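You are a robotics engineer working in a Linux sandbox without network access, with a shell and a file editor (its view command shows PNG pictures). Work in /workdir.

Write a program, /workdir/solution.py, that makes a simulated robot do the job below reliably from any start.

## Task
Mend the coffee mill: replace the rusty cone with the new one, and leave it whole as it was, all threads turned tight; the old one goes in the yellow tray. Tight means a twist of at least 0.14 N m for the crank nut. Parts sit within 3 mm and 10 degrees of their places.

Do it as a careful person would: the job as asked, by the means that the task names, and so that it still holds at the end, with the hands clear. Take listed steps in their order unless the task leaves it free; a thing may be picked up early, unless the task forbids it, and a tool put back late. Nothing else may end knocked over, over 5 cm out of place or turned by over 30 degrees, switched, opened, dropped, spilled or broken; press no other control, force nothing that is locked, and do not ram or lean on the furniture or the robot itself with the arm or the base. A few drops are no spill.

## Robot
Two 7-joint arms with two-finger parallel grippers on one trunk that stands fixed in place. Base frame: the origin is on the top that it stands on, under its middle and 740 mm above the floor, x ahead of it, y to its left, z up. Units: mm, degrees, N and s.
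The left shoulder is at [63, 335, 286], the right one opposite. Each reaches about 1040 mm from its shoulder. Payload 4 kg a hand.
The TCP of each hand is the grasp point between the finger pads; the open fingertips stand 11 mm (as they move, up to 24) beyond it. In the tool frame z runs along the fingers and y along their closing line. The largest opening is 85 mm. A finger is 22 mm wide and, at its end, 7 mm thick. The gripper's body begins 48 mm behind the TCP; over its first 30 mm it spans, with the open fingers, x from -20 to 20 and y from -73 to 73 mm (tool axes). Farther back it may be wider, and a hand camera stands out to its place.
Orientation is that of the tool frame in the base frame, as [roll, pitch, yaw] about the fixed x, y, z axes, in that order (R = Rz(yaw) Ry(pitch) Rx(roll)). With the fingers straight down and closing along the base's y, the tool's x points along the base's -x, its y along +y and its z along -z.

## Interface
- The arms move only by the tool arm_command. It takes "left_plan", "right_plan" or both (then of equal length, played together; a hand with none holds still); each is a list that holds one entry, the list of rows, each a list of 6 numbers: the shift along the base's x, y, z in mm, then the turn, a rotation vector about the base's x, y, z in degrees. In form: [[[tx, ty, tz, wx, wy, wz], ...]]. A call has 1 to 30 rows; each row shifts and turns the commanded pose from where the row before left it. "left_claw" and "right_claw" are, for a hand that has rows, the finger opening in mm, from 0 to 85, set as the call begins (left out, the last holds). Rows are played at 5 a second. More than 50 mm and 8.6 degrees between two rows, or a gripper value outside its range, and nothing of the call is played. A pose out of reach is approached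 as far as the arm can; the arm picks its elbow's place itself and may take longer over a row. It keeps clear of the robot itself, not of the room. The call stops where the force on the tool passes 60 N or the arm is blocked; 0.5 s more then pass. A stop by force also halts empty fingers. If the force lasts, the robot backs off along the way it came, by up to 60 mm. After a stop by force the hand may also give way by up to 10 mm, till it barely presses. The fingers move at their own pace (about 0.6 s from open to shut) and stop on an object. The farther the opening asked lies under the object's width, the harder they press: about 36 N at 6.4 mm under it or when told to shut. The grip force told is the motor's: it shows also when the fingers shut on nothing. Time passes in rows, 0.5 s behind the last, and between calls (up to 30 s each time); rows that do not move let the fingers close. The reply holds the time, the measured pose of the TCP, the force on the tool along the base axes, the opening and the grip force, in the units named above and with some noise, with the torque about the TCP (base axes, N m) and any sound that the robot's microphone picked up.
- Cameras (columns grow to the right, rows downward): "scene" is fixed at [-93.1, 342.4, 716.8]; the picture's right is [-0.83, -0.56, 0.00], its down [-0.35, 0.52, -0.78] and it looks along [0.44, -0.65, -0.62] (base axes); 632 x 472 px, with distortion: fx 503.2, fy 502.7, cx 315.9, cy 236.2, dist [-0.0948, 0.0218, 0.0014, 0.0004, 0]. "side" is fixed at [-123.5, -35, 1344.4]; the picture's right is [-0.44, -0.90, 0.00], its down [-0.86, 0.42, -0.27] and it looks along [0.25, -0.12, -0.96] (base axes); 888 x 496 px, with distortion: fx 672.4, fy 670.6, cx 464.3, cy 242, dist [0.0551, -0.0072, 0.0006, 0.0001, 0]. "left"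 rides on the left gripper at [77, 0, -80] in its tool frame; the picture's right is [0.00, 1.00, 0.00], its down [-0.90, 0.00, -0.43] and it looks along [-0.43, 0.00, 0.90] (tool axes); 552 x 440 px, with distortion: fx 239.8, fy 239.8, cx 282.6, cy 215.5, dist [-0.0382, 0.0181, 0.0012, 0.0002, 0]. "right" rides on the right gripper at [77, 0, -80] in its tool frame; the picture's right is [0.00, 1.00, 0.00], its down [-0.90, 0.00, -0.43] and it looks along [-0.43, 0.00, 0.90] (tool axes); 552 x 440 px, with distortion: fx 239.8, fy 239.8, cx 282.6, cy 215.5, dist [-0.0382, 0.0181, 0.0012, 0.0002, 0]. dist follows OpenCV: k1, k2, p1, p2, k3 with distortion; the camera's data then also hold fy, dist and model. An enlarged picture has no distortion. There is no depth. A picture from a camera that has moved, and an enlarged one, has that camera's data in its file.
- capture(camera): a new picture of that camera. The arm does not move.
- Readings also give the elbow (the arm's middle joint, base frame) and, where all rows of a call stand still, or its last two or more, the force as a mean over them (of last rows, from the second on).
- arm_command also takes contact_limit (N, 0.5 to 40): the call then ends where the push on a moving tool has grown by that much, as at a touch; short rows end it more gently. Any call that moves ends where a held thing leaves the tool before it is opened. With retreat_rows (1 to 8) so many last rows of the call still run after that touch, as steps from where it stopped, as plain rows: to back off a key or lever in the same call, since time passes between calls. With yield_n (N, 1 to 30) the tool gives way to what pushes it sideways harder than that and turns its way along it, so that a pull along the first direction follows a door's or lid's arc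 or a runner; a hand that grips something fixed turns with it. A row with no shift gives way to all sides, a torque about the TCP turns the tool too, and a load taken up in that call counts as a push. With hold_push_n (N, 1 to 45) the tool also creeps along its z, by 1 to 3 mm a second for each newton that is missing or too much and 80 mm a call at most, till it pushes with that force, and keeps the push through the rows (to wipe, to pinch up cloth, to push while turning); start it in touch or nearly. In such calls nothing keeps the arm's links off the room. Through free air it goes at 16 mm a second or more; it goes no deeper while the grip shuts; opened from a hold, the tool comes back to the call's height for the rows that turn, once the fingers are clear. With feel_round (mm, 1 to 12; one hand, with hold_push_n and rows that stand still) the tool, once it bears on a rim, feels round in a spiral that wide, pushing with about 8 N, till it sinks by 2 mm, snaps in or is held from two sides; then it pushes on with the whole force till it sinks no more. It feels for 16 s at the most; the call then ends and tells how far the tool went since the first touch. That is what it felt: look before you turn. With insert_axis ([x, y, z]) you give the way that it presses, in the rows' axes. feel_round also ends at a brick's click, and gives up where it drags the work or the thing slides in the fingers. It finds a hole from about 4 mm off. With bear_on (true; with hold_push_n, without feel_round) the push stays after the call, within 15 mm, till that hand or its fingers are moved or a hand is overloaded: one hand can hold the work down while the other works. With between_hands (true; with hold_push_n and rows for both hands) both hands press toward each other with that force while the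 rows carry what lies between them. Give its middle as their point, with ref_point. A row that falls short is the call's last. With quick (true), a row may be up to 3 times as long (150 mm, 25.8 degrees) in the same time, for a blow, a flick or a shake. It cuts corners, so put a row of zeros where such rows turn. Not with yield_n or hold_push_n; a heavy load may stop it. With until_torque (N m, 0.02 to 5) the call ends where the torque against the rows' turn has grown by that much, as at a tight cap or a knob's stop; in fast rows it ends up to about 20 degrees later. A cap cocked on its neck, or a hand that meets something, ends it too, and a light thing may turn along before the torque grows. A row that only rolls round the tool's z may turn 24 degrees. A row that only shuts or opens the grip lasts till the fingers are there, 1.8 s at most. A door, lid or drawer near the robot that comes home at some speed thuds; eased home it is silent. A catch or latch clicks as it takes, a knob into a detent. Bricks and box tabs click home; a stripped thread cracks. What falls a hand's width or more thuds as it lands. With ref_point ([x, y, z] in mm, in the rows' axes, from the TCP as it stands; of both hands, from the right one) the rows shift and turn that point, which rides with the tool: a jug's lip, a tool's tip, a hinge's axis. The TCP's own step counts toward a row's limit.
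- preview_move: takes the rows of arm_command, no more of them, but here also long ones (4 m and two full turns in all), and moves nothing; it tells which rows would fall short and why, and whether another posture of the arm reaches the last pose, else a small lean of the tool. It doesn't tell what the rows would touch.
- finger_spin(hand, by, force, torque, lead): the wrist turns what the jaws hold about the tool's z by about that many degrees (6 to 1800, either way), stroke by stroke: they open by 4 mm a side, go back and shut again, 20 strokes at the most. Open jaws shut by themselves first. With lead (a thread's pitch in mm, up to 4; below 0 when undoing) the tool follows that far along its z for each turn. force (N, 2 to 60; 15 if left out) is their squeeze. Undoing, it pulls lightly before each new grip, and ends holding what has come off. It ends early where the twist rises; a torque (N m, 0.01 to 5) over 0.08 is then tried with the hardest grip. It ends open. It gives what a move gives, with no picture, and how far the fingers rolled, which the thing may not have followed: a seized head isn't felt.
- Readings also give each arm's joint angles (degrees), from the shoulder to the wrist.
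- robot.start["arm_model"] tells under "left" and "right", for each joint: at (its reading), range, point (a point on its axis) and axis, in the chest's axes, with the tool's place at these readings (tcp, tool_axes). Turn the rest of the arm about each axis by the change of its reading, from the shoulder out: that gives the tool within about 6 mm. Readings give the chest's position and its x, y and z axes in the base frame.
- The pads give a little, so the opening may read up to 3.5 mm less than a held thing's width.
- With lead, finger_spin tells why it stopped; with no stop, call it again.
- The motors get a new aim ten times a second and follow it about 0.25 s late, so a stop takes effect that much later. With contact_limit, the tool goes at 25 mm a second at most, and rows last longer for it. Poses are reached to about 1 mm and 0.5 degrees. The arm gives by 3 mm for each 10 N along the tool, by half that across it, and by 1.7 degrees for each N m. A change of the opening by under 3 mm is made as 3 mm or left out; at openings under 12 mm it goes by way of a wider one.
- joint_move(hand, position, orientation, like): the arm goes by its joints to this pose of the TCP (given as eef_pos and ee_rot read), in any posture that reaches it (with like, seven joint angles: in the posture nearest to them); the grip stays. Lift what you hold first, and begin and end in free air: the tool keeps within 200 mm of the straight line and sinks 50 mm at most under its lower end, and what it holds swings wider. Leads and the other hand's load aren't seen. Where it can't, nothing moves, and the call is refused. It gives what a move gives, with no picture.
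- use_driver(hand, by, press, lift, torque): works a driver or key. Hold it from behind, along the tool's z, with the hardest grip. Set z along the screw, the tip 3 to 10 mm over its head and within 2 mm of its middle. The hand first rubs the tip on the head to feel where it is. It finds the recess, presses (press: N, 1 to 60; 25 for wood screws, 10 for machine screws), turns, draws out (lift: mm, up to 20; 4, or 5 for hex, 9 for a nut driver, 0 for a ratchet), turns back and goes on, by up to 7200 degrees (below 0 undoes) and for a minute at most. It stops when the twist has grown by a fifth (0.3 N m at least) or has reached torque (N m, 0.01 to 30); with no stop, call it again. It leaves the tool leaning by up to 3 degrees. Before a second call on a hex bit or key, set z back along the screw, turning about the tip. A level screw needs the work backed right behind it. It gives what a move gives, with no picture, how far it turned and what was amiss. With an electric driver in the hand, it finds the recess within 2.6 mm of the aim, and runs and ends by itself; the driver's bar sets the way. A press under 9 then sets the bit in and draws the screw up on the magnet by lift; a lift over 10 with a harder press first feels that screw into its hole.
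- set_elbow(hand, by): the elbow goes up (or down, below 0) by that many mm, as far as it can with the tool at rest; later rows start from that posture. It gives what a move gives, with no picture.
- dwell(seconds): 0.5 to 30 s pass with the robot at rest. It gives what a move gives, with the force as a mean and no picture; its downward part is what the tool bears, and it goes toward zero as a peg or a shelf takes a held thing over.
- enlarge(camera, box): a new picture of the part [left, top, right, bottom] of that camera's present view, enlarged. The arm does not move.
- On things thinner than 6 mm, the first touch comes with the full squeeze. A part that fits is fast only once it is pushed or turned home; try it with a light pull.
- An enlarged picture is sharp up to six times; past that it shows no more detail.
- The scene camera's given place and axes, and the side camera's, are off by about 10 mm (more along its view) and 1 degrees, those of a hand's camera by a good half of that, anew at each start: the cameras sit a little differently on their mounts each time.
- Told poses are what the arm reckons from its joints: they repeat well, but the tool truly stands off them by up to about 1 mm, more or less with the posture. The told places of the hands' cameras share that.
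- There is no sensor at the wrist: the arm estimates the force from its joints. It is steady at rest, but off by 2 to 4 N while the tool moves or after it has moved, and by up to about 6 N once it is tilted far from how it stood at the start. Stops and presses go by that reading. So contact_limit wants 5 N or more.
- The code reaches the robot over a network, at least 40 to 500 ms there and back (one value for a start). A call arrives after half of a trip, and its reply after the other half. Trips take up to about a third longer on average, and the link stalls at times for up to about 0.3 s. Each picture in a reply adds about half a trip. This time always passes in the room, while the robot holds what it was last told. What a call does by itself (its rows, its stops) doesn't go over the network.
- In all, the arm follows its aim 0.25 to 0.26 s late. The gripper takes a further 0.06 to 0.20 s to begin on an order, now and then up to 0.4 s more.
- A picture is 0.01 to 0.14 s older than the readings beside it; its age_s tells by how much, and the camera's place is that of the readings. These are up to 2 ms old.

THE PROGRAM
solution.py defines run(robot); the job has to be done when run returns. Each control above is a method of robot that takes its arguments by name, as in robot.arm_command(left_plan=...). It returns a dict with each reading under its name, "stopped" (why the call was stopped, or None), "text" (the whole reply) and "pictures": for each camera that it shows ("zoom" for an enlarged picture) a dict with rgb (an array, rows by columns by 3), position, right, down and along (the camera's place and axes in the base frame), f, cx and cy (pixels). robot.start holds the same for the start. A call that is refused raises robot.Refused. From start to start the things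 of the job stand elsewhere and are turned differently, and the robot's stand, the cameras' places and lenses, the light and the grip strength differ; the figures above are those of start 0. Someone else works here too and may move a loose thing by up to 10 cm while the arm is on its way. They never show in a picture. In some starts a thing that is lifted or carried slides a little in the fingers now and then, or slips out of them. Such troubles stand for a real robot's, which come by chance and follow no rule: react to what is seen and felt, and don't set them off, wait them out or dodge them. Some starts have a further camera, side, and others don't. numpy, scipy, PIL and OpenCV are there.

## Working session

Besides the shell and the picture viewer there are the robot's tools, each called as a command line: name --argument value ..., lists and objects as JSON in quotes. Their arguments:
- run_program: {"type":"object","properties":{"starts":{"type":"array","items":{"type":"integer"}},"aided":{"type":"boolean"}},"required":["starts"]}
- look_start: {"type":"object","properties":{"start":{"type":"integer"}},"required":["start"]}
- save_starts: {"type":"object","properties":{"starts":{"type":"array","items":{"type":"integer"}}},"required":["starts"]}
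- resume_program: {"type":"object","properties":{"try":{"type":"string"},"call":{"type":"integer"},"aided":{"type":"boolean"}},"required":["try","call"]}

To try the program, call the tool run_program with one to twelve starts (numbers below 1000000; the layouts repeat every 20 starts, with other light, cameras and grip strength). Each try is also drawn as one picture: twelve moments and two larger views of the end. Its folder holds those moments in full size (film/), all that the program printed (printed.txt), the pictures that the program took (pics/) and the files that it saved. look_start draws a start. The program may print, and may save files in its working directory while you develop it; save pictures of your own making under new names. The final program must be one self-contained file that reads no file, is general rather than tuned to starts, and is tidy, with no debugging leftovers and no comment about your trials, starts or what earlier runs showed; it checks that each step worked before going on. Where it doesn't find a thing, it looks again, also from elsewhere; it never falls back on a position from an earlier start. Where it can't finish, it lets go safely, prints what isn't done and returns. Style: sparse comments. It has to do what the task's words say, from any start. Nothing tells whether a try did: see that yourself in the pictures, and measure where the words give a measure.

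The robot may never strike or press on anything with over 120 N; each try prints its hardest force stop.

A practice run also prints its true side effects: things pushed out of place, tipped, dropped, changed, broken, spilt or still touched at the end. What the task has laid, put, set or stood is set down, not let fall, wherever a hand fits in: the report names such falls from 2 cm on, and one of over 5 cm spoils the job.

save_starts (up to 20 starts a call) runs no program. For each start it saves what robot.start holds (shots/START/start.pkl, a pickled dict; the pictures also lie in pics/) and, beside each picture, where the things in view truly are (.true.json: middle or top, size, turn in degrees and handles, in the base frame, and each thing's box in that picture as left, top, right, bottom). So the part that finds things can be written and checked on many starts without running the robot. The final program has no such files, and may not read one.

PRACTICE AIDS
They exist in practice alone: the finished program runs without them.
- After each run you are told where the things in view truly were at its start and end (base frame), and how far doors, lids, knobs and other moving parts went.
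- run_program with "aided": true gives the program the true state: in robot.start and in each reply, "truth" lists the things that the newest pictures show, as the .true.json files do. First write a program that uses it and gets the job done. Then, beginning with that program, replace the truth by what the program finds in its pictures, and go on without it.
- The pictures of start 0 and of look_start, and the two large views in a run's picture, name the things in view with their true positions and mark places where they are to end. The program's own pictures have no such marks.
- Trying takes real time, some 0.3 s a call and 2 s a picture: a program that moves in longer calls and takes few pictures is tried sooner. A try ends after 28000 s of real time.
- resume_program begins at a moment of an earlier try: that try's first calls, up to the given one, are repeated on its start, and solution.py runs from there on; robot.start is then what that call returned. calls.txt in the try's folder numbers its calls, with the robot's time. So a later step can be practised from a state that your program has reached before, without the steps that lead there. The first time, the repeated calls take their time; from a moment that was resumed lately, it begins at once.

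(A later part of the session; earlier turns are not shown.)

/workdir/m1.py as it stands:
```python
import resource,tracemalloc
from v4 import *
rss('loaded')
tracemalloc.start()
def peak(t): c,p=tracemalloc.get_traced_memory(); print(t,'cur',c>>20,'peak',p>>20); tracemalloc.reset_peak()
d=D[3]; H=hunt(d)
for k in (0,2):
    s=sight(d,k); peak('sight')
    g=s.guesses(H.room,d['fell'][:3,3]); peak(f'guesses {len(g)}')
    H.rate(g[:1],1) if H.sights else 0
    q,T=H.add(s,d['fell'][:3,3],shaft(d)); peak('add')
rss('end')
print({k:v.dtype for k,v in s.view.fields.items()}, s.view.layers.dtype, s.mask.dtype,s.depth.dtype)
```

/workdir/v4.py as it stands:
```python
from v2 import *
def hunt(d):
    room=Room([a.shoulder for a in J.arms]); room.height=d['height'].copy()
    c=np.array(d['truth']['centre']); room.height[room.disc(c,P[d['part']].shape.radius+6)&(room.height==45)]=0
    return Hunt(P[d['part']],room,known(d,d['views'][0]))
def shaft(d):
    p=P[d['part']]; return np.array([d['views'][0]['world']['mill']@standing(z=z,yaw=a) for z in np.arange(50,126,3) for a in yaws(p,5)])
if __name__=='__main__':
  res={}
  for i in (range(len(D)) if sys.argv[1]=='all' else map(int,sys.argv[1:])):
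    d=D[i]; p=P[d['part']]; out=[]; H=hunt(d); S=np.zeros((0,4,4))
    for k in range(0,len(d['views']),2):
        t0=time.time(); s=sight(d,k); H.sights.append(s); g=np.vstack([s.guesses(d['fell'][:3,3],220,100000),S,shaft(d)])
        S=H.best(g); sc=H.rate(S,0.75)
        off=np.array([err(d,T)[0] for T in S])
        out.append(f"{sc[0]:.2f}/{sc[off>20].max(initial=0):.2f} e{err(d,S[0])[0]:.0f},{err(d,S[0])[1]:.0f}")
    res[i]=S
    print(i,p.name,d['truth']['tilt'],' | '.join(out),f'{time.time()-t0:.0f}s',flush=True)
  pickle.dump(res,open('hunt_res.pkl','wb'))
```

```bash
cd /workdir; sed -n 1,400p src/f_job.py
```

```text
# ---------------------------------------------------------------- the job

CARRY, HOVER, SWEEP = 195.0, 70.0, 190.0
AREA = ((450, 0), (250, 330), (250, -330), (60, 170), (60, -170), (450, 300), (450, -300))
LIKELY, SURE = 0.34, 0.5

Plan = namedtuple("Plan", "arm grasp target pose")


class Job:
    def __init__(self, robot):
        readings = dict(robot.start)
        self.arms = [Arm(robot, readings, name) for name in ("left", "right")]
        self.room = Room([arm.shoulder for arm in self.arms])
        lit = (-2.5, 1.0)
        self.mill = Thing("mill", joined((MILL, standing()), (SHAFT, standing())), 180,
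                          np.vstack([square(47, 47, 50.5), square(35, 35, RIM)]), [lit, (0.3, 1.4), (-0.15, 0.3)])
        self.tray = Thing("tray", TRAY, 180, square(30, 24, TRAY_FLOOR), [lit, (0.04, 0.35), (0.2, 1.1)], TRAY_WALLS)
        skirt = np.vstack([ring(12.3, 8, n=6), ring(6.7, 31, n=4)])
        self.rusty = Part("rusty cone", CONE, 40, skirt, [(-3, 0.2), (0.1, 0.6), (0.0, 0.28)], standing(z=50), 11.5 * Z)
        self.new = Part("new cone", CONE, 40, skirt, [(-2.5, 1.3), (-0.1, 0.12), (-0.1, 0.1)], standing(z=50), 11.5 * Z)
        self.bar = Part("bridge bar", BAR, 180, grid((-42, -30, -18, 18, 30, 42), [0], [9]),
                        [(-3, -0.2), (-0.06, 0.14), (-0.08, 0.1)], standing(z=RIM), 5.4 * Z)
        self.crank = Part("crank", CRANK, 360, ring(5, 33, KNOB_X, n=6), [lit, (0.08, 0.35), (0.08, 0.36)],
                          standing(z=102, yaw=-90), (45, 0, 17))
        self.nut = Part("crank nut", NUT, 0, ring(9, 13, n=8), [lit, (0.06, 0.42), (0.2, 0.9)],
                        standing(z=NUT_LOOSE), 10.8 * Z)
        self.nut.seat = standing(z=NUT_TIGHT)
        self.things = [self.mill, self.tray, self.rusty, self.new, self.bar, self.crank, self.nut]
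        self.whole = [self.new, self.bar, self.crank, self.nut]
        self.mounted = [self.rusty, self.bar, self.nut]
        self.fallen = {}  # parts yet to be picked up, each with the height of the stack that hinders it
        self.arm, self.barred, self.troubles = None, [], 0
        self.studied = self.tight = self.stopping = False

    # what stands where

    @property
    def holder(self):
        return next((arm for arm in self.arms if arm.part), None)

    def around(self, *without):
        held = [arm.part for arm in self.arms]
        return [(thing.body, thing.pose) for thing in self.things
                if thing.pose is not None and thing not in without and thing not in held]

    def screens(self, thing, T):
        """What may hide the thing if it stands at T."""
        held = [(arm.part.body, arm.pose @ arm.held) for arm in self.arms if arm.part not in (None, thing)]
        if thing is self.mill:
            return held + [(part.body, T @ part.seat) for part in self.mounted]
        return held + self.around(thing)

    def note(self, thing, T):
        if thing.period == 180 and thing.pose is not None:
            spin = bearing((inverse(T) @ thing.pose)[:, 0])
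            T = T @ standing(yaw=spin - wrap(spin, 90 if thing is self.mill else 180))
        if thing.views:
            T = shifted(T, -Z * min(apply(T, thing.hull)[:, 2].min(), 0))
        thing.pose, thing.lost = T, False
        if thing is self.mill:
            for part in self.mounted:
                part.pose = T @ part.seat

    def hidden(self, arm, view):
        """The pixels that the robot itself and its load take up."""
        load = pieces(arm.part.shape, arm.pose @ arm.held) if arm.part else []
        links = [link for other in self.arms for link in other.links()[:2 if other is arm else 4]]
        links = [link for link in links if apply(inverse(view.pose), link)[:, 2].min() > 30]
        return view.stencil(pieces(*view.screens[0]) + load + links, grow=round(view.f / 80))

    def map_room(self, arm, view):
        hidden = self.hidden(arm, view)
        known = view.stencil([p for item in self.around() for p in pieces(*item)], grow=round(view.f / 35))
        self.room.carve(view, (bare_table(view, hidden) | known) & ~hidden)
        self.room.block(np.zeros(2), 58, 700)
        for other in self.arms:
            self.room.block(other.shoulder, 52, 700)

    # finding things

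    def examine(self, arm, thing, T, reach):
        """Fit a thing that rests near T to a close-up. Gives how well it fits, and its pose."""
        view = arm.see(apply(T, thing.shape.bulk), reach + 4)
        screens = self.screens(thing, T)
        blur = max(0.7, thing.shape.radius / 60)
        shifts = grid(span(reach, blur), span(reach, blur), [0])
        spins = [T @ standing(yaw=a) for a in yaws(thing, 5)] if thing.round else [
            frame(T[:3, 3], turn(Z * a) @ T[:3, :3]) for a in span(reach, 2)]
        scores = np.array([scan(view, thing.shape, S, shifts, blur, screens) for S in spins])
        i, j = np.unravel_index(scores.argmax(), scores.shape)
        T = fit([view], thing.shape, shifted(spins[i], shifts[j]), (2, 2, 0.3 * (thing is self.mill), 0, 0, 3), 2, screens)
        return self.quality(view, thing, T), T

    def quality(self, view, thing, T):
        screens = self.screens(thing, T)
        share, length = agreement([view], thing.shape, T, screens)
        return share * min(1.0, length / (2.5 * thing.shape.radius), 0.3 + 2 * colour_share(view, thing, T, screens))

    def pick_out(self, arm, view, thing, centre, reach):
        """Look for the thing in a wide view. Gives how well the best find fits, and its pose."""
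        blur = 1.6 if thing.shape.radius < 40 else 3.0
        cells = grid(span(reach, 1.2 * blur), span(reach, 1.2 * blur), [0]) + (*centre[:2], 0)
        cells = cells[view.covers(view.project(cells), -20)]
        rests = [standing(yaw=a) for a in yaws(thing, 20 if thing.round else 5)]
        best = 0.0, None
        for T in spot(view, thing, cells, rests, blur, bare_table(view, self.hidden(arm, view)), count=5):
            best = max(best, self.examine(arm, thing, T, 4), key=lambda found: found[0])
            if best[0] > SURE:
                break
        return best

    def search(self, thing):
        """Look for an upright thing from one side after another, first round the place where it was last."""
        print(f"Looking for the {thing.name}.")
        last, eyes = [] if thing.pose is None else [thing.pose[:2, 3]] * 3, []
        for place in [*last, *AREA]:
            arm = self.go_and_see(np.array([*place, 0.0]), 380, eyes)
            if arm:
                view = arm.see_all(sharp=True)
                quality, T = self.pick_out(arm, view, thing, place, 200)
                if quality > LIKELY + 0.05:
                    self.note(thing, T)
                    self.map_room(arm, view)
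                    return
        raise Beyond(f"the {thing.name} is not to be seen")

    def sight(self, arm, part):
        view = arm.see_all(sharp=True)
        explained = [view.stencil(pieces(thing.shape, thing.pose), 3) & view.coloured(thing)
                     for thing in self.things[1:] if thing is not part]
        return Sight(view, part, self.around(part), self.hidden(arm, view), np.any(explained, 0))

    def hunt(self, part):
        """Look for a part that may lie any way up, from several sides of one place after another."""
        print(f"Looking for the {part.name}.")
        if part in self.mounted:
            self.mounted.remove(part)
        hints = np.array([self.mill.pose @ standing(z=z, yaw=a) for z in range(50, 126, 3) for a in yaws(part, 5)])
        last = apply(part.pose, part.shape.middle)[:2]
        for place, looks in [(last, 6), *[(place, 3) for place in AREA]]:
            hunt, eyes = Hunt(part, self.room, self.around(part)), []
            centre = aim = np.array([*place, 60.0 * (np.linalg.norm(place - self.mill.pose[:2, 3]) < 80)])
            for needed in (np.inf, 1.2, 0.84, 0.78, 0.72, 0.68)[:looks]:
                arm = self.go_and_see(aim, 250 if looks > 3 else 330, eyes)
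                if not arm:
                    continue
                score, T = hunt.add(self.sight(arm, part), centre, hints)
                if score > needed:
                    return self.found(part, T, [sight.view for sight in hunt.sights])
                aim = apply(T, part.shape.middle) if score > 0.62 else centre
        raise Beyond(f"the {part.name} is not to be seen")

    def found(self, part, T, views):
        part.views = views
        self.note(part, T)
        seat = inverse(self.mill.pose) @ T
        if np.hypot(*apply(seat, 8 * Z)[:2]) < 6 and lean(seat) < 25 and seat[2, 3] < SHAFT_TOP:
            part.seat = standing(z=seat[2, 3], yaw=bearing(seat[:, 0])) if lean(seat) < 9 else seat
            part.views = []
            self.mounted.append(part)
            self.note(self.mill, self.mill.pose)

    def look_again(self, arm, thing):
        """Check where a thing lies before it is touched."""
        if thing.views:
            view, screens = arm.see(apply(thing.pose, thing.shape.bulk)), self.screens(thing, thing.pose)
            T = fit([*thing.views, view], thing.shape, thing.pose, (1, 1, 1, 3, 3, 3), 2, screens, pivot=thing.shape.middle)
            share, length = agreement([view], thing.shape, T, screens)
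            there = share > LIKELY - 0.06 or length < 2 * thing.shape.radius
        else:
            quality, T = self.examine(arm, thing, thing.pose, 6)
            there = quality > LIKELY
        if not there:
            thing.lost = True
            raise Hindered(f"the {thing.name} was not where it had been")
        self.note(thing, T)

    def check_hold(self, arm):
        """Measure how the part lies in the fingers. Tells whether it lies about as it was thought to."""
        part, T = arm.part, arm.pose @ arm.held
        view = arm.see(apply(T, part.shape.bulk), 9)
        pivot = arm.grasp.middle
        about = frame(apply(T, pivot), arm.pose[:3, :3])
        shifts = grid(span(8, 0.7), [0], span(8, 0.7))
        starts = [T]
        for pitch in span(24, 6):
            S = nudge(T, np.array([0, 0, 0, 0, pitch, 0]), about)
            moves = shifts @ about[:3, :3].T
            starts.append(shifted(S, moves[scan(view, part.shape, S, moves, 0.7).argmax()]))
        starts = [T] + sorted(starts[1:], key=lambda S: -agreement([view], part.shape, S, slack=0.7)[0])[:3]
        spread = (1.0, 0.3, 0.7, 0.4, 1.5, 0.6)
        fits = [fit([view], part.shape, S, spread, 1.5, axes=about, pivot=pivot) for S in starts]
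        slides = [(np.linalg.norm(apply(S, pivot) - apply(T, pivot)), askew(S, T)) for S in fits]
        S = fits[np.argmax([agreement([view], part.shape, S)[0] for S in fits] - np.dot(slides, (0.013, 0.005)))]
        # One picture tells little along the line of sight, and a part that slides goes down.
        seen, ray = apply(S, pivot) - apply(T, pivot), unit(apply(T, pivot) - view.eye)
        leeway = 0.4 * np.eye(3) + np.outer(Z, Z) * (0.3 + 4 * np.linalg.norm(np.cross(seen, ray)) ** 2)
        slide = leeway @ np.linalg.solve(leeway + 0.1 * np.eye(3) + 6 * np.outer(ray, ray), seen)
        arm.held = inverse(arm.pose) @ shifted(S, slide - seen)
        return np.linalg.norm(slide) < 5 and askew(S, T) < 9

    # moving about

    def cost(self, arm, poses, opening, known, backs=(0, 30, HOVER), prior=0.0):
        """What speaks against each tool pose and the straight way to it. Of many poses, only the likeliest are tried."""
        strain = np.max([arm.strain(backed(poses, by)) for by in backs], 0)
        total = prior + 10 * strain.clip(0) ** 3 + INFEASIBLE * (strain > 1) + (0 if self.arm in (None, arm) else 8)
        for T in self.barred:
            total += 20 * (np.linalg.norm((poses - T)[:, :3] * [200, 200, 200, 1], axis=(1, 2)) < 110)
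        order = np.argsort(total)
        tried, total[order[100:]] = order[:100][total[order[:100]] < INFEASIBLE], INFEASIBLE
        if len(tried):
            coarse, fine = (np.vstack([hand_points(opening, detail) - Z * by for by in backs])
                            for detail in (False, len(poses) <= 24))
            total[tried] += self.room.crowding(poses[tried], coarse) + squeeze(poses[tried], fine, known)
        return total

    def park(self, arm):
        goal = arm.from_polar(HOME, 80 * arm.side, 450, 0, 0, 0)
        if apart(arm.pose, goal) > 40:
            self.route(arm, goal)

    def route(self, arm, goal, claw=None):
        """Up, across and down, by the lowest way that clears everything."""
        arm.aim = start = arm.pose
        points = hand_points(max(round(arm.opening), claw or 0))
        if arm.part:
            points = np.vstack([points, apply(arm.held, arm.part.points)])
        ways = []
        for bulge, margin in grid((0, -40, 50, -80, 100, -130), (22, 11, 0)):
            across = self.room.arch(arm.swing(goal, bulge), points, self.around(), margin)
            risk = 20 * self.room.trespass(across, points).max() - 7 * margin
            ways.append((across[:, 2, 3].max() + abs(bulge) + risk, [start, *across, goal]))
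        for _, way in sorted(ways, key=lambda item: item[0]):
            path = paced(way, 32 if arm.part else 45)
            if arm.reaches(path):
                arm.follow(path, claw)
                arm.balks = 0
                return arm.raise_elbow()
        arm.balks += 1
        if arm.balks % 2 == 0:
            arm.unwind()
        self.barred.append(goal)
        raise Hindered(f"the {arm.name} arm has no clear way")

    def travel(self, arm, goal, claw=None):
        for other in self.arms:
            if other is not arm:
                self.park(other)
        self.route(arm, goal, claw)

    def go_and_see(self, point, distance, eyes):
        """Aim a hand's camera at the point, from a side that differs from the earlier `eyes`. Gives the arm, or None."""
        poses = np.array([tool((0, 0, 0), yaw, tilt) for yaw in range(0, 360, 15) for tilt in (0, 15, 30, 45)])
        poses[:, :3, 3] = point - poses[:, :3, :3] @ apply(CAMERA, Z * distance)
        lenses = (poses @ CAMERA)[:, :3, 3]
        seen = sum(14 * np.exp(-(np.linalg.norm(lenses - eye, axis=1) / (0.45 * distance)) ** 2) for eye in eyes)
        arms = [self.holder] if self.holder else self.arms
        costs = np.array([self.cost(arm, poses, 85, self.around(), (0, -20), seen) for arm in arms])
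        i, j = np.unravel_index(costs.argmin(), costs.shape)
        if costs[i, j] >= INFEASIBLE:
            return None
        eyes.append(lenses[j])
        try:
            self.travel(arms[i], poses[j], None if arms[i].part else 85)
        except Hindered:
            return None
        return arms[i]

    # choosing a grasp and a place

    def free_spots(self, part, lying):
        """Poses on bare table near the mill, within easy reach of the working arm, and their costs."""
        gaps = self.room.gaps(self.around(part) + [(CRANK, self.mill.pose @ self.crank.home)])
        places = grid(span(420, 20), span(420, 20), [0]) + self.mill.pose[:3, 3] * [1, 1, 0]
        away = np.linalg.norm(places - self.mill.pose[:3, 3], axis=1)
        reach = np.linalg.norm((places - self.arm.shoulder)[:, :2], axis=1)
        cell = self.room.index(places)
        keep = (away > 140) & (reach > 290) & (reach < 610) & (gaps[cell] > 30) & (places[:, 0] > 115)
        spins = np.array([standing(yaw=a) @ lying for a in range(0, 360, 20)])
        poses = np.repeat(spins[None], keep.sum(), 0)
        poses[..., :3, 3] += places[keep, None]
        poses = poses.reshape(-1, 4, 4)
        gap = gaps[self.room.index(swept(poses, part.points[::3]))].min(1)
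        cost = away / 40 + ((reach - 450) / 110) ** 2 + ((140 - self.room.inland[cell]).clip(0) / 25) ** 2
        cost = np.repeat(cost[keep], len(spins)) + ((62 - gap).clip(0) / 10) ** 2
        return poses[gap > 15], cost[gap > 15]

    def places(self, part, target, lying):
        """The poses in which the part may be let go there, and their costs."""
        if target == "aside":
            return self.free_spots(part, lying)
        if target == "tray":
            return np.array([self.tray.pose @ standing(z=TRAY_FLOOR, yaw=a) @ lying for a in range(0, 360, 15)]), 0.0
        spins = np.arange(0, 360, part.period or 15)
        poses = np.array([self.mill.pose @ part.home @ standing(yaw=a) for a in spins])
        return poses, (spins > 0) * (0.0 if part.round else 18.0)

    def sequel(self, part, poses):
        """For a part let go in each of these poses, what speaks against taking it up again from the side of its top."""
        R = poses[0, :3, :3]
        top = turn(between(R @ part.ends[COMPASS.query(-R[2])[1]], -Z)) @ R[:, 2]
        yaw, tilt = (bearing(R[:, 0]), 0) if top[2] > 0.95 else (bearing(-top), 42)
        again = poses @ inverse(poses[0]) @ backed(tool(apply(poses[0], plain_grasp(part, 0).middle), yaw, tilt), 25)
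        return np.min([10 * self.arm.strain(T).clip(0) ** 4 + self.room.crowding(T, palm_points(40, 40))
                       for T in (again, again @ standing(yaw=180))], 0).clip(max=30)

    def grasps(self, part, hovering=None):
        """The ways to take the part, with a first guess of their costs: (cost, arm, grasp)."""
        if self.holder:
            way, grasp = inverse(self.holder.held), self.holder.grasp
            return [(0.0, self.holder, grasp._replace(way=way, plain=grasp.plain and lean(way) > 171))]
        if part in self.mounted:
            ways = [(0.0, plain_grasp(part, yaw)) for yaw in range(0, 360, 15 if part.round else 180)]
        else:
            ways = loose_grasps(part, self.around(part))
        poses, options = np.array([part.pose @ grasp.way for _, grasp in ways]).reshape(-1, 4, 4), []
        for arm in [self.arm] if part in self.mounted else self.arms:
            for (cost, grasp), T, strain in zip(ways, poses, arm.strain(poses)):
                if strain < 1:
                    cost += (180 - lean(T)) / 6 + 10 * max(strain, 0) ** 3 + 8 * (arm is not self.arm)
                    if hovering:
                        change = askew(T, arm.pose) if arm is hovering else 180
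                        cost += change / 10 if change < 25 else 30
                    options.append((cost, arm, grasp))
        return options

    def pick_cost(self, arm, part, grasp):
        """What speaks against taking the part so, and against drawing it out along the fingers."""
        if arm.part:
            return 0.0
        T = part.pose @ grasp.way
        way_out = np.array([shifted(part.pose, -T[:3, 2] * by) for by in range(6, 70, 8)])
        if part not in self.mounted and clearance(swept(way_out, part.points), self.around(part), 0).min() < -1.5:
            return INFEASIBLE
        return self.cost(arm, T[None], grasp.opening, self.around(), (0, 7, 15, 25, 38, 52, HOVER))[0]

    def put_costs(self, arm, part, grasp, target, lying):
        poses, prior = self.places(part, target, lying)
        if target == "aside" and len(poses) and not grasp.plain:
            prior = prior + self.sequel(part, poses)
        known = [] if target == "mill" else self.around(part)
        return poses, self.cost(arm, poses @ grasp.way, round(grasp.width + 8), known, prior=prior)

    def plan(self, part, hovering=None):
        """Who takes the part how, and where it is put; by way of the table if no one grasp serves both ends."""
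        where, options = self.destination(part), []
        stalls = sum(abs(leaning - lean(part.pose)) < 15 for _, leaning in part.tried[:-1 if self.holder else None])
        for cost, arm, grasp in self.grasps(part, hovering):
            if where == "mill" and grasp.plain and arm is self.arm:
                options.append((cost, arm, grasp, where, None))
            for target in ("tray", "aside") if where == "tray" else ("aside",):
                for last, lying in releases(part, grasp, 0.1 if target == "tray" else 1.0):
                    idle = abs(lean(lying) - lean(part.pose)) < 22
                    options.append((cost + last + 30 * (target != where) + 25 * stalls * idle, arm, grasp, target, lying))
        best, least, served, picks = None, INFEASIBLE, [], {}
        for cost, arm, grasp, target, lying in sorted(options, key=lambda option: option[0]):
            key = arm, grasp.kind, target, lying is None or round(lean(lying @ grasp.way))
            if cost >= least or len(served) > (30 if best else 150):
                break
            if served.count(key) > 2:
                continue
            if (arm, id(grasp)) not in picks:
                picks[arm, id(grasp)] = self.pick_cost(arm, part, grasp)
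            cost += picks[arm, id(grasp)]
            if cost < least:
                served.append(key)
                poses, costs = self.put_costs(arm, part, grasp, target, lying)
                if cost + costs.min(initial=INFEASIBLE) < least:
                    best, least = Plan(arm, grasp, target, poses[costs.argmin()]), cost + costs.min()
        if not best:
            raise Beyond(f"no hand can get at the {part.name}")
        return best

    # taking and putting

    def take(self, part):
        base = self.mill if part in self.mounted else part
        arm, grasp, _, _ = self.plan(part)
        self.travel(arm, backed(part.pose @ grasp.way, HOVER), grasp.opening)
        self.look_again(arm, base)
        taker, grasp, _, _ = self.plan(part, arm)
        goal = part.pose @ grasp.way
        if taker is not arm or askew(goal, arm.pose) > 25:
            self.barred.append(backed(arm.aim, -HOVER))
            raise Hindered(f"the {part.name} calls for another grasp")
        arm.line(backed(goal, HOVER), claw=grasp.opening)
        arm.settle(backed(goal, 28))
        self.look_again(arm, base)
        if part.round and not part.views:
            goal = shifted(goal, apply(part.pose, grasp.middle) - apply(goal @ inverse(grasp.way), grasp.middle))
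        else:
            goal = part.pose @ grasp.way
        arm.settle(backed(goal, 28))
        if arm.feel(goal, 10) and apart(arm.pose, goal) > 3:
            self.give_up(arm, goal, f"the fingers met something on the way to the {part.name}")
        arm.settle(goal)
```

```bash
cd /workdir; sed -n 400,800p src/f_job.py
```

```text
        arm.settle(goal)
        arm.grip(0)
        if not -4 < arm.opening - grasp.width < 2.5:
            arm.grip(grasp.opening)
            self.give_up(arm, goal, f"the fingers did not close on the {part.name}")
        self.lift(arm, part, grasp)

    def give_up(self, arm, goal, why):
        self.barred.append(goal)
        arm.line(backed(goal, HOVER), 15)
        raise Hindered(why)

    def lift(self, arm, part, grasp):
        held, start, mounted = inverse(arm.pose) @ part.pose, arm.aim, part in self.mounted
        arm.part, arm.grasp, arm.held = part, grasp, shifted(held, -Y * apply(held, grasp.middle)[1])
        if mounted:
            self.mounted.remove(part)
            stuck = arm.feel(shifted(start, Z * (SHAFT_TOP + 8 - part.pose[2, 3])), 12)
        else:
            stuck = part.views and arm.feel(backed(start, 55), 14)
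        if stuck:
            arm.feel(start, 7)
            arm.release(grasp.opening)
            self.mounted += [part] * mounted
            self.give_up(arm, start, f"the {part.name} sticks")
        if not grasp.plain:
            part.tried.append((grasp.kind, lean(part.pose)))
        self.fallen.pop(part, None)
        part.views = []

    def spot_is_free(self, arm, T):
        view = arm.see_all()
        hidden = self.hidden(arm, view)
        points = (apply(T, arm.part.points)[::2, None] + ring(14, 0, n=6)).reshape(-1, 3) * [1, 1, 0]
        points = points[view.pick(~ndimage.binary_dilation(hidden, iterations=8), points)]
        taken = points[~view.pick(plain_pixels(view, 1.8), points)]
        if len(taken) <= 0.1 * len(points) + 2:
            return True
        self.room.block(taken.mean(0), 30, 50)
        return False

    def set_down(self, arm, T, target):
        part = arm.part
        self.travel(arm, shifted(T @ inverse(arm.held), Z * HOVER))
        if target == "tray":
            before = self.tray.pose
            self.look_again(arm, self.tray)
            T = shifted(T, (self.tray.pose - before)[:3, 3])
        elif not self.spot_is_free(arm, T):
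            raise Hindered("the spot is taken")
        arm.line(shifted(T @ inverse(arm.held), Z * 35))
        if not self.check_hold(arm):
            raise Hindered(f"the {part.name} has shifted in the fingers")
        floor = TRAY_FLOOR * (target == "tray")
        calm = lean(T @ inverse(part.rest)) < 4 and T[2, 3] < floor + 4
        goal = T @ inverse(arm.held)
        arm.line(shifted(goal, Z * 30))
        arm.feel(shifted(goal, -Z * (4 if calm else 0)), 6)
        if arm.pose[2, 3] > goal[2, 3] + 4:
            part.misses += 1
            if part.misses < 2:
                arm.line(shifted(goal, Z * HOVER))
                if target == "aside":
                    self.room.block(T[:3, 3], 35, 30)
                raise Hindered(f"the {part.name} touched down too soon")
            calm = False
        arm.release(round(arm.grasp.width + (15 if calm and target == "aside" else 8)))
        part.pose, part.lost = shifted(T, Z * calm * (floor + part.rest[2, 3] - T[2, 3])), not calm
        part.misses = 0
        self.progress()
        if abs(arm.aim[2, 1]) > 0.55:
            arm.line(shifted(arm.aim, -20 * unit(arm.aim[:3, 2] * [1, 1, 0])), 4)
        arm.line(backed(arm.aim, HOVER), 45 if calm else 8)
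        if calm:
            self.look_again(arm, part)

    def set_on_mill(self, arm, T):
        part = arm.part
        seat = inverse(self.mill.pose) @ T
        self.travel(arm, raised(T @ inverse(arm.held), CARRY))
        self.look_again(arm, self.mill)
        T = self.mill.pose @ seat
        above = shifted(T, Z * (SHAFT_TOP + 5 - T[2, 3]) + heading(137 * part.misses) * min(0.4 * part.misses, 1.2))
        arm.line(shifted(above @ inverse(arm.held), Z * 7))
        if not self.check_hold(arm):
            raise Hindered(f"the {part.name} has shifted in the fingers")
        arm.settle(above @ inverse(arm.held))
        goal = shifted(arm.aim, Z * (T[2, 3] - above[2, 3] - 3))
        for push in (lambda: arm.feel(goal, 7), lambda: arm.feel(goal, 11),
                     lambda: arm.play([arm.aim] * 2, hold_push_n=8, feel_round=3)):
            push()
            short = (arm.pose @ arm.held)[2, 3] - T[2, 3]
            if short < (2 if part is self.nut else 4):
                break
        else:
            part.misses += 1
            arm.feel(shifted(arm.aim, Z * (above[2, 3] - T[2, 3] - short + 5)), 15)
            raise Hindered(f"the {part.name} stopped {short:.0f} mm short of its seat")
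        arm.release(round(arm.grasp.width + 15))
        part.pose, part.seat, part.misses = T, seat, 0
        self.mounted.append(part)
        self.progress()
        arm.line(backed(arm.aim, HOVER))
        if self.examine(arm, part, T, 2)[0] < LIKELY - 0.1:
            part.lost = True
            raise Hindered(f"the {part.name} is not to be seen on its seat")

    # the nut

    def nut_grasp(self, roll):
        return plain_grasp(self.nut, bearing(self.mill.pose[:3, 3] - self.arm.shoulder) + roll)

    def on_nut(self, roll):
        return standing(*self.nut.pose[:3, 3]) @ self.nut_grasp(roll).way

    def set_nut(self, height):
        self.nut.seat = standing(z=height)
        self.nut.pose = self.mill.pose @ self.nut.seat

    def reach_for_nut(self):
        """Check the mill's place, put the open fingers round the nut, and measure how high it stands."""
        arm, nut = self.arm, self.nut
        self.travel(arm, backed(self.on_nut(0), 50), NUT_OPENING)
        self.look_again(arm, self.mill)
        arm.settle(backed(self.on_nut(0), 22))
        view = arm.see(apply(nut.pose, NUT.bulk), 10)
        rises = span(7, 0.3)[:, None] * Z
        T = shifted(nut.pose, rises[scan(view, NUT, nut.pose, rises, 0.5).argmax()])
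        T = fit([view], NUT, T, (0.05, 0.3, 2, 0, 0, 0), 1.5, axes=arm.pose)
        if agreement([view], NUT, T)[0] < 0.25:
            nut.lost = True
            raise Hindered("the nut is not on the shaft")
        self.set_nut(T[2, 3] - self.mill.pose[2, 3])
        if arm.feel(self.on_nut(0), 10):
            raise Hindered("the fingers met something on the way to the nut")
        return nut.seat[2, 3]

    def roll_to(self, roll, rise=0.0, step=23.0):
        arm = self.arm
        angle = roll - arm.stance()[5]
        n = int(abs(angle) / step) + 1
        arm.follow([frame(arm.aim[:3, 3] + Z * rise * t, turn(Z * angle * t) @ arm.aim[:3, :3])
                    for t in np.arange(1, n + 1) / n])

    def stroke(self):
        """Undo the nut by one sweep of the wrist, and keep hold of it. Gives the pose in which it was gripped."""
        arm, rise = self.arm, PITCH * SWEEP / 360
        arm.grip(NUT_OPENING)
        self.roll_to(-SWEEP / 2)
        arm.settle(self.on_nut(-SWEEP / 2))
        arm.grip(0)
        if not -4 < arm.opening - self.nut_grasp(0).width < 2.5:
            raise Hindered("the fingers did not close on the nut")
        gripped = arm.pose
        self.roll_to(SWEEP / 2, rise, 20)
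        self.set_nut(min(self.nut.seat[2, 3] + rise, NUT_LOOSE))
        return gripped

    def undo_nut(self):
        """Run the nut up its thread, watching that it follows, then try after each stroke whether it is free."""
        arm, self.tight = self.arm, False
        for _ in range(7):
            strokes = int((NUT_LOOSE - 0.5 - self.reach_for_nut()) / PITCH * 360 / SWEEP - 0.8)
            if strokes < 1:
                break
            for _ in range(min(strokes, 6)):
                self.stroke()
            arm.grip(NUT_OPENING)
            self.roll_to(0)
        else:
            raise Unfinished("the nut does not follow its thread")
        for _ in range(9):
            before, aim = self.stroke(), arm.aim
            arm.play([shifted(aim, Z * rise) for rise in (1, 2, 3, 4, 4)])
            if arm.pose[2, 3] > before[2, 3] + 2.3:
                self.set_nut(NUT_LOOSE)
                self.nut.pose = shifted(self.nut.pose, (arm.pose - before)[:3, 3])
                return self.lift(arm, self.nut, self.nut_grasp(0))
            arm.line(aim)
        raise Hindered("the nut does not come off")

    def tighten_nut(self):
        """Turn the nut until it stands low and has twice borne a twist well above the one asked for."""
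        arm, firm, torque = self.arm, 0, 2.5 * TIGHT
        height = self.reach_for_nut()
        for _ in range(10):
            self.roll_to(90)
            arm.settle(self.on_nut(90))
            by = np.clip(360 * (height - NUT_TIGHT) / PITCH, 200, 900)
            stop = arm.call("finger_spin", hand=arm.name, by=float(by), lead=PITCH, force=30, torque=torque)["stopped"]
            arm.grip(NUT_OPENING)
            self.roll_to(0)
            before, height = height, self.reach_for_nut()
            low = height < NUT_TIGHT + 2.4
            firm = firm + 1 if low and "rose to the torque" in (stop or "") else 0
            if firm == 2:
                print(f"The nut stands at {height:.1f} mm and has borne {torque:.2f} N m.")
                self.tight = True
                return self.progress()
            if low and not firm and before < NUT_TIGHT + 1:
                torque = max(0.8 * torque, 1.5 * TIGHT)
        raise Unfinished("the nut does not go tight")

    # the whole

    def survey(self):
        for arm in sorted(self.arms, key=lambda arm: -arm.pose[2, 3]):
            out, azimuth, _, *attitude = arm.polar(arm.aim)
            arm.follow(paced(arm.swing(arm.from_polar(HOME, azimuth, 450, *attitude))))
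        for arm in self.arms:
            arm.follow(paced(arm.swing(tool((330, 170 * arm.side, 450), 0, 8))))
            arm.raise_elbow()
            arm.easy = [arm.read(what).tolist() for what in ("eef_pos", "ee_rot", "joint angles")]
        views = {}
        for arm in self.arms:
            if not (arm.calibrate() or arm.calibrate()):
                raise Unfinished(f"the {arm.name} camera does not show the fingers as it should")
            arm.white = table_colour(arm.see_all())
            views[arm] = arm.see_all(sharp=True)
        for thing in (self.mill, self.tray, self.new):
            best = 0.0, None
            for arm, view in views.items():
                if best[0] < SURE:
                    best = max(best, self.pick_out(arm, view, thing, (300, 0), 560), key=lambda found: found[0])
            if best[0] > LIKELY:
                self.note(thing, best[1])
        if self.mill.pose is not None:
            self.find_crank(views.values())
        for arm, view in views.items():
            self.map_room(arm, view)
        for thing in (self.mill, self.tray, self.new):
            if thing.pose is None:
                self.search(thing)
        self.arm = min(self.arms, key=lambda arm: abs(np.linalg.norm((self.mill.pose[:3, 3] - arm.shoulder)[:2]) - 470))

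    def find_crank(self, views):
        """See how the bar and the crank point. The mill's x is along the bar, its -y on the crank's side."""
        def best(part, angles):
            poses = [self.mill.pose @ standing(z=part.seat[2, 3], yaw=a) for a in angles]
            return max(poses, key=lambda T: sum(scan(view, part.shape, T, np.zeros((1, 3)), 1.5, screens)[0]
                                                + 0.2 * colour_share(view, part, T) for view in views))

        screens = [(NUT, self.nut.pose)]
        crank = fit(views, CRANK, best(self.crank, range(0, 360, 3)), (0, 0, 0, 0, 0, 3), 3, screens)
        screens.append((CRANK, crank))
        T = best(self.bar, (0, 90)) @ inverse(self.bar.seat)
        self.mill.pose = T @ standing(yaw=180 * (crank[:3, 0] @ T[:3, 1] > 0))
        self.crank.home = self.crank.seat = inverse(self.mill.pose) @ crank
        self.mounted = [self.rusty, self.bar, self.crank, self.nut]
        self.note(self.mill, self.mill.pose)

    def study_mill(self):
        """Look at the whole mill from three sides, which also tells the camera's place more exactly."""
        arm, views = self.arm, []
        for roll in (-70, 70, 0):
            self.travel(arm, backed(self.on_nut(roll), 95), 85)
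            self.look_again(arm, self.mill)
            if views and apart(first, self.mill.pose) > 5:
                raise Hindered("the mill has been moved")
            first = self.mill.pose
            views.append(arm.see(apply(self.mill.pose, ring(92, 60)), 5))
        self.find_crank(views)
        whole = joined((self.mill.shape, standing()), *[(part.shape, part.seat) for part in self.mounted[1:]])
        T, change = adjust([(view, whole, (), None) for view in views] + arm.pad_sights, self.mill.pose,
                           (2, 2, 0.5, 0, 0, 2), 2, mount_spread=(1, 1, 1, 0.3, 0.3, 0.3))
        arm.mount = arm.mount @ change
        self.note(self.mill, T)
        self.find_crank(views)
        self.studied = True

    def in_tray(self):
        x, y, z = apply(inverse(self.tray.pose) @ self.rusty.pose, CONE.middle)
        return abs(x) < 44 and abs(y) < 37 and z < 30 and not any(arm.part is self.rusty for arm in self.arms)

    def due(self):
        """The part that is next to go on the mill, if the stack is right so far and nothing else comes first."""
        n = len(self.mounted)
        return self.whole[n] if n < 4 and self.mounted == self.whole[:n] and self.in_tray() else None

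    def destination(self, part):
        if part is self.rusty:
            return "tray"
        ready = part is self.due() and all(other is part for other in self.fallen) and not self.stopping
        return "mill" if ready else "aside"

    def take_off(self):
        if self.mounted[-1] is self.nut:
            self.undo_nut()
        else:
            self.take(self.mounted[-1])

    def pick_up(self, part):
        """Get a fallen part back. Where it cannot be seen or reached, parts of the mill come off first."""
        if part in self.mounted or len(self.mounted) >= self.fallen[part]:
            return self.take_off()
        try:
            self.hunt(part) if part.lost else self.take(part)
        except Beyond as trouble:
            if not self.mounted:
                raise
            print(f"Trouble: {trouble}.")
            part.lost, self.fallen[part] = True, len(self.mounted)

    def inspect(self):
        """A last look at the tray and at what lies in it."""
        arm = self.go_and_see(self.tray.pose[:3, 3], 200, [])
        if arm:
            self.look_again(arm, self.tray)
            self.look_again(arm, self.rusty)

    def step(self):
        """Do the one thing that is next. Tells whether the job is done."""
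        holder = self.holder
        lost = next((thing for thing in self.things if thing.lost and thing not in self.fallen), None)
        if lost in (self.mill, self.tray):
            self.search(lost)
        elif not self.studied:
            self.study_mill()
        elif holder:
            _, _, target, T = self.plan(holder.part)
            self.set_on_mill(holder, T) if target == "mill" else self.set_down(holder, T, target)
        elif lost:
            self.hunt(lost)
            if lost in self.mounted and not lost.alike(lost.seat, lost.home, 3 + 5 * (lost is self.nut), 10):
                self.fallen[lost] = np.inf
        elif self.fallen:
            self.pick_up(list(self.fallen)[-1])
        elif self.mounted != self.whole[:len(self.mounted)]:
            self.take_off()
        elif not self.in_tray():
            self.take(self.rusty)
        elif self.due():
            self.take(self.due())
        elif not self.tight:
            self.tighten_nut()
        else:
            self.inspect()
            return True
        return False

    def progress(self):
        self.barred, self.troubles = [], 0

    def mend(self):
        self.survey()
        for _ in range(110):
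            try:
                if self.step():
                    return
            except Dropped as drop:
                arm, part = drop.args
                print(f"Trouble: the {part.name} slipped out of the fingers.")
                part.lost, self.fallen[part] = True, np.inf
                arm.grip(arm.grasp.opening)
                arm.play(paced([arm.aim, backed(arm.aim, 45)], 20))
            except Hindered as trouble:
                print(f"Trouble: {trouble}.")
                self.troubles += 1
            if self.troubles > 12:
                break
        raise Unfinished("too much went wrong")

    def undone(self):
        tasks = [] if self.studied and self.in_tray() else ["put the rusty cone in the tray"]
        tasks += [f"fit the {part.name}" for n, part in enumerate(self.whole, 1) if self.mounted[:n] != self.whole[:n]]
        return tasks + ["tighten the nut"] * (not self.tight)

    def withdraw(self, arm):
        """Set down whatever is still held, and take the hand away."""
        for _ in range(3):
            with suppress(Hindered, Dropped, Unfinished):
                if arm.part:
                    _, _, target, T = self.plan(arm.part)
                    self.set_down(arm, T, target)
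        held, arm.part = arm.part, None
        if held:
            arm.feel(shifted(arm.aim, -Z * arm.aim[2, 3]), 6)
        if arm.opening < NUT_OPENING - 5:
            arm.grip(arm.opening + 10)
        arm.play(paced([arm.aim, raised(backed(arm.aim, 40), 240)]))


def run(robot):
    job = Job(robot)
    try:
        job.mend()
        print("The mill is mended.")
    except (Unfinished, Hindered, robot.Refused) as trouble:
        print(f"Stopping, as {trouble}. Not done: {', '.join(job.undone()) or 'the last check'}.")
    job.stopping = True
    for arm in job.arms:
        job.withdraw(arm)
```

```bash
cd /workdir; cat m1.py; cat tr.sh; ls runs | tail -30
```

```text
import resource,tracemalloc
from v4 import *
rss('loaded')
tracemalloc.start()
def peak(t): c,p=tracemalloc.get_traced_memory(); print(t,'cur',c>>20,'peak',p>>20); tracemalloc.reset_peak()
d=D[3]; H=hunt(d)
for k in (0,2):
    s=sight(d,k); peak('sight')
    g=s.guesses(H.room,d['fell'][:3,3]); peak(f'guesses {len(g)}')
    H.rate(g[:1],1) if H.sights else 0
    q,T=H.add(s,d['fell'][:3,3],shaft(d)); peak('add')
rss('end')
print({k:v.dtype for k,v in s.view.fields.items()}, s.view.layers.dtype, s.mask.dtype,s.depth.dtype)
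#!/bin/bash
# tr.sh RUN from to [all]
f=/workdir/runs/$1/trace.txt
if [ "$4" = all ]; then cat $f; else grep -v "arm_command\|set_elbow\|Looking" $f; fi | awk -F'[# ]' -v a=$2 -v b=$3 '$2>=a && $2<=b' | cut -c1-${W:-230}
020_start3
020_start4
020_start5
020_start6
020_start7
021_start40
021_start41
021_start42
021_start43
021_start44
021_start45
021_start46
021_start47
021_start48
021_start49
021_start50
021_start51
022_start41
023_start0
023_start1
023_start10
023_start11
023_start12
023_start13
023_start14
023_start3
023_start5
023_start7
023_start8
023_start9
```

```bash
cd /workdir; cat runs/023_start13/printed.txt | head -60; wc -l runs/023_start13/trace.txt
```

```text
#189 t=260 Trouble: the crank slipped out of the fingers.
#370 t=627 Trouble: the bridge bar slipped out of the fingers.
#521 t=1017 Trouble: the mill was not where it had been.
#1413 t=2095 Stopping, as too much went wrong. Not done: fit the crank, fit the crank nut, tighten the nut.
real 3154 MB 547 cpu 353
1311 runs/023_start13/trace.txt
```

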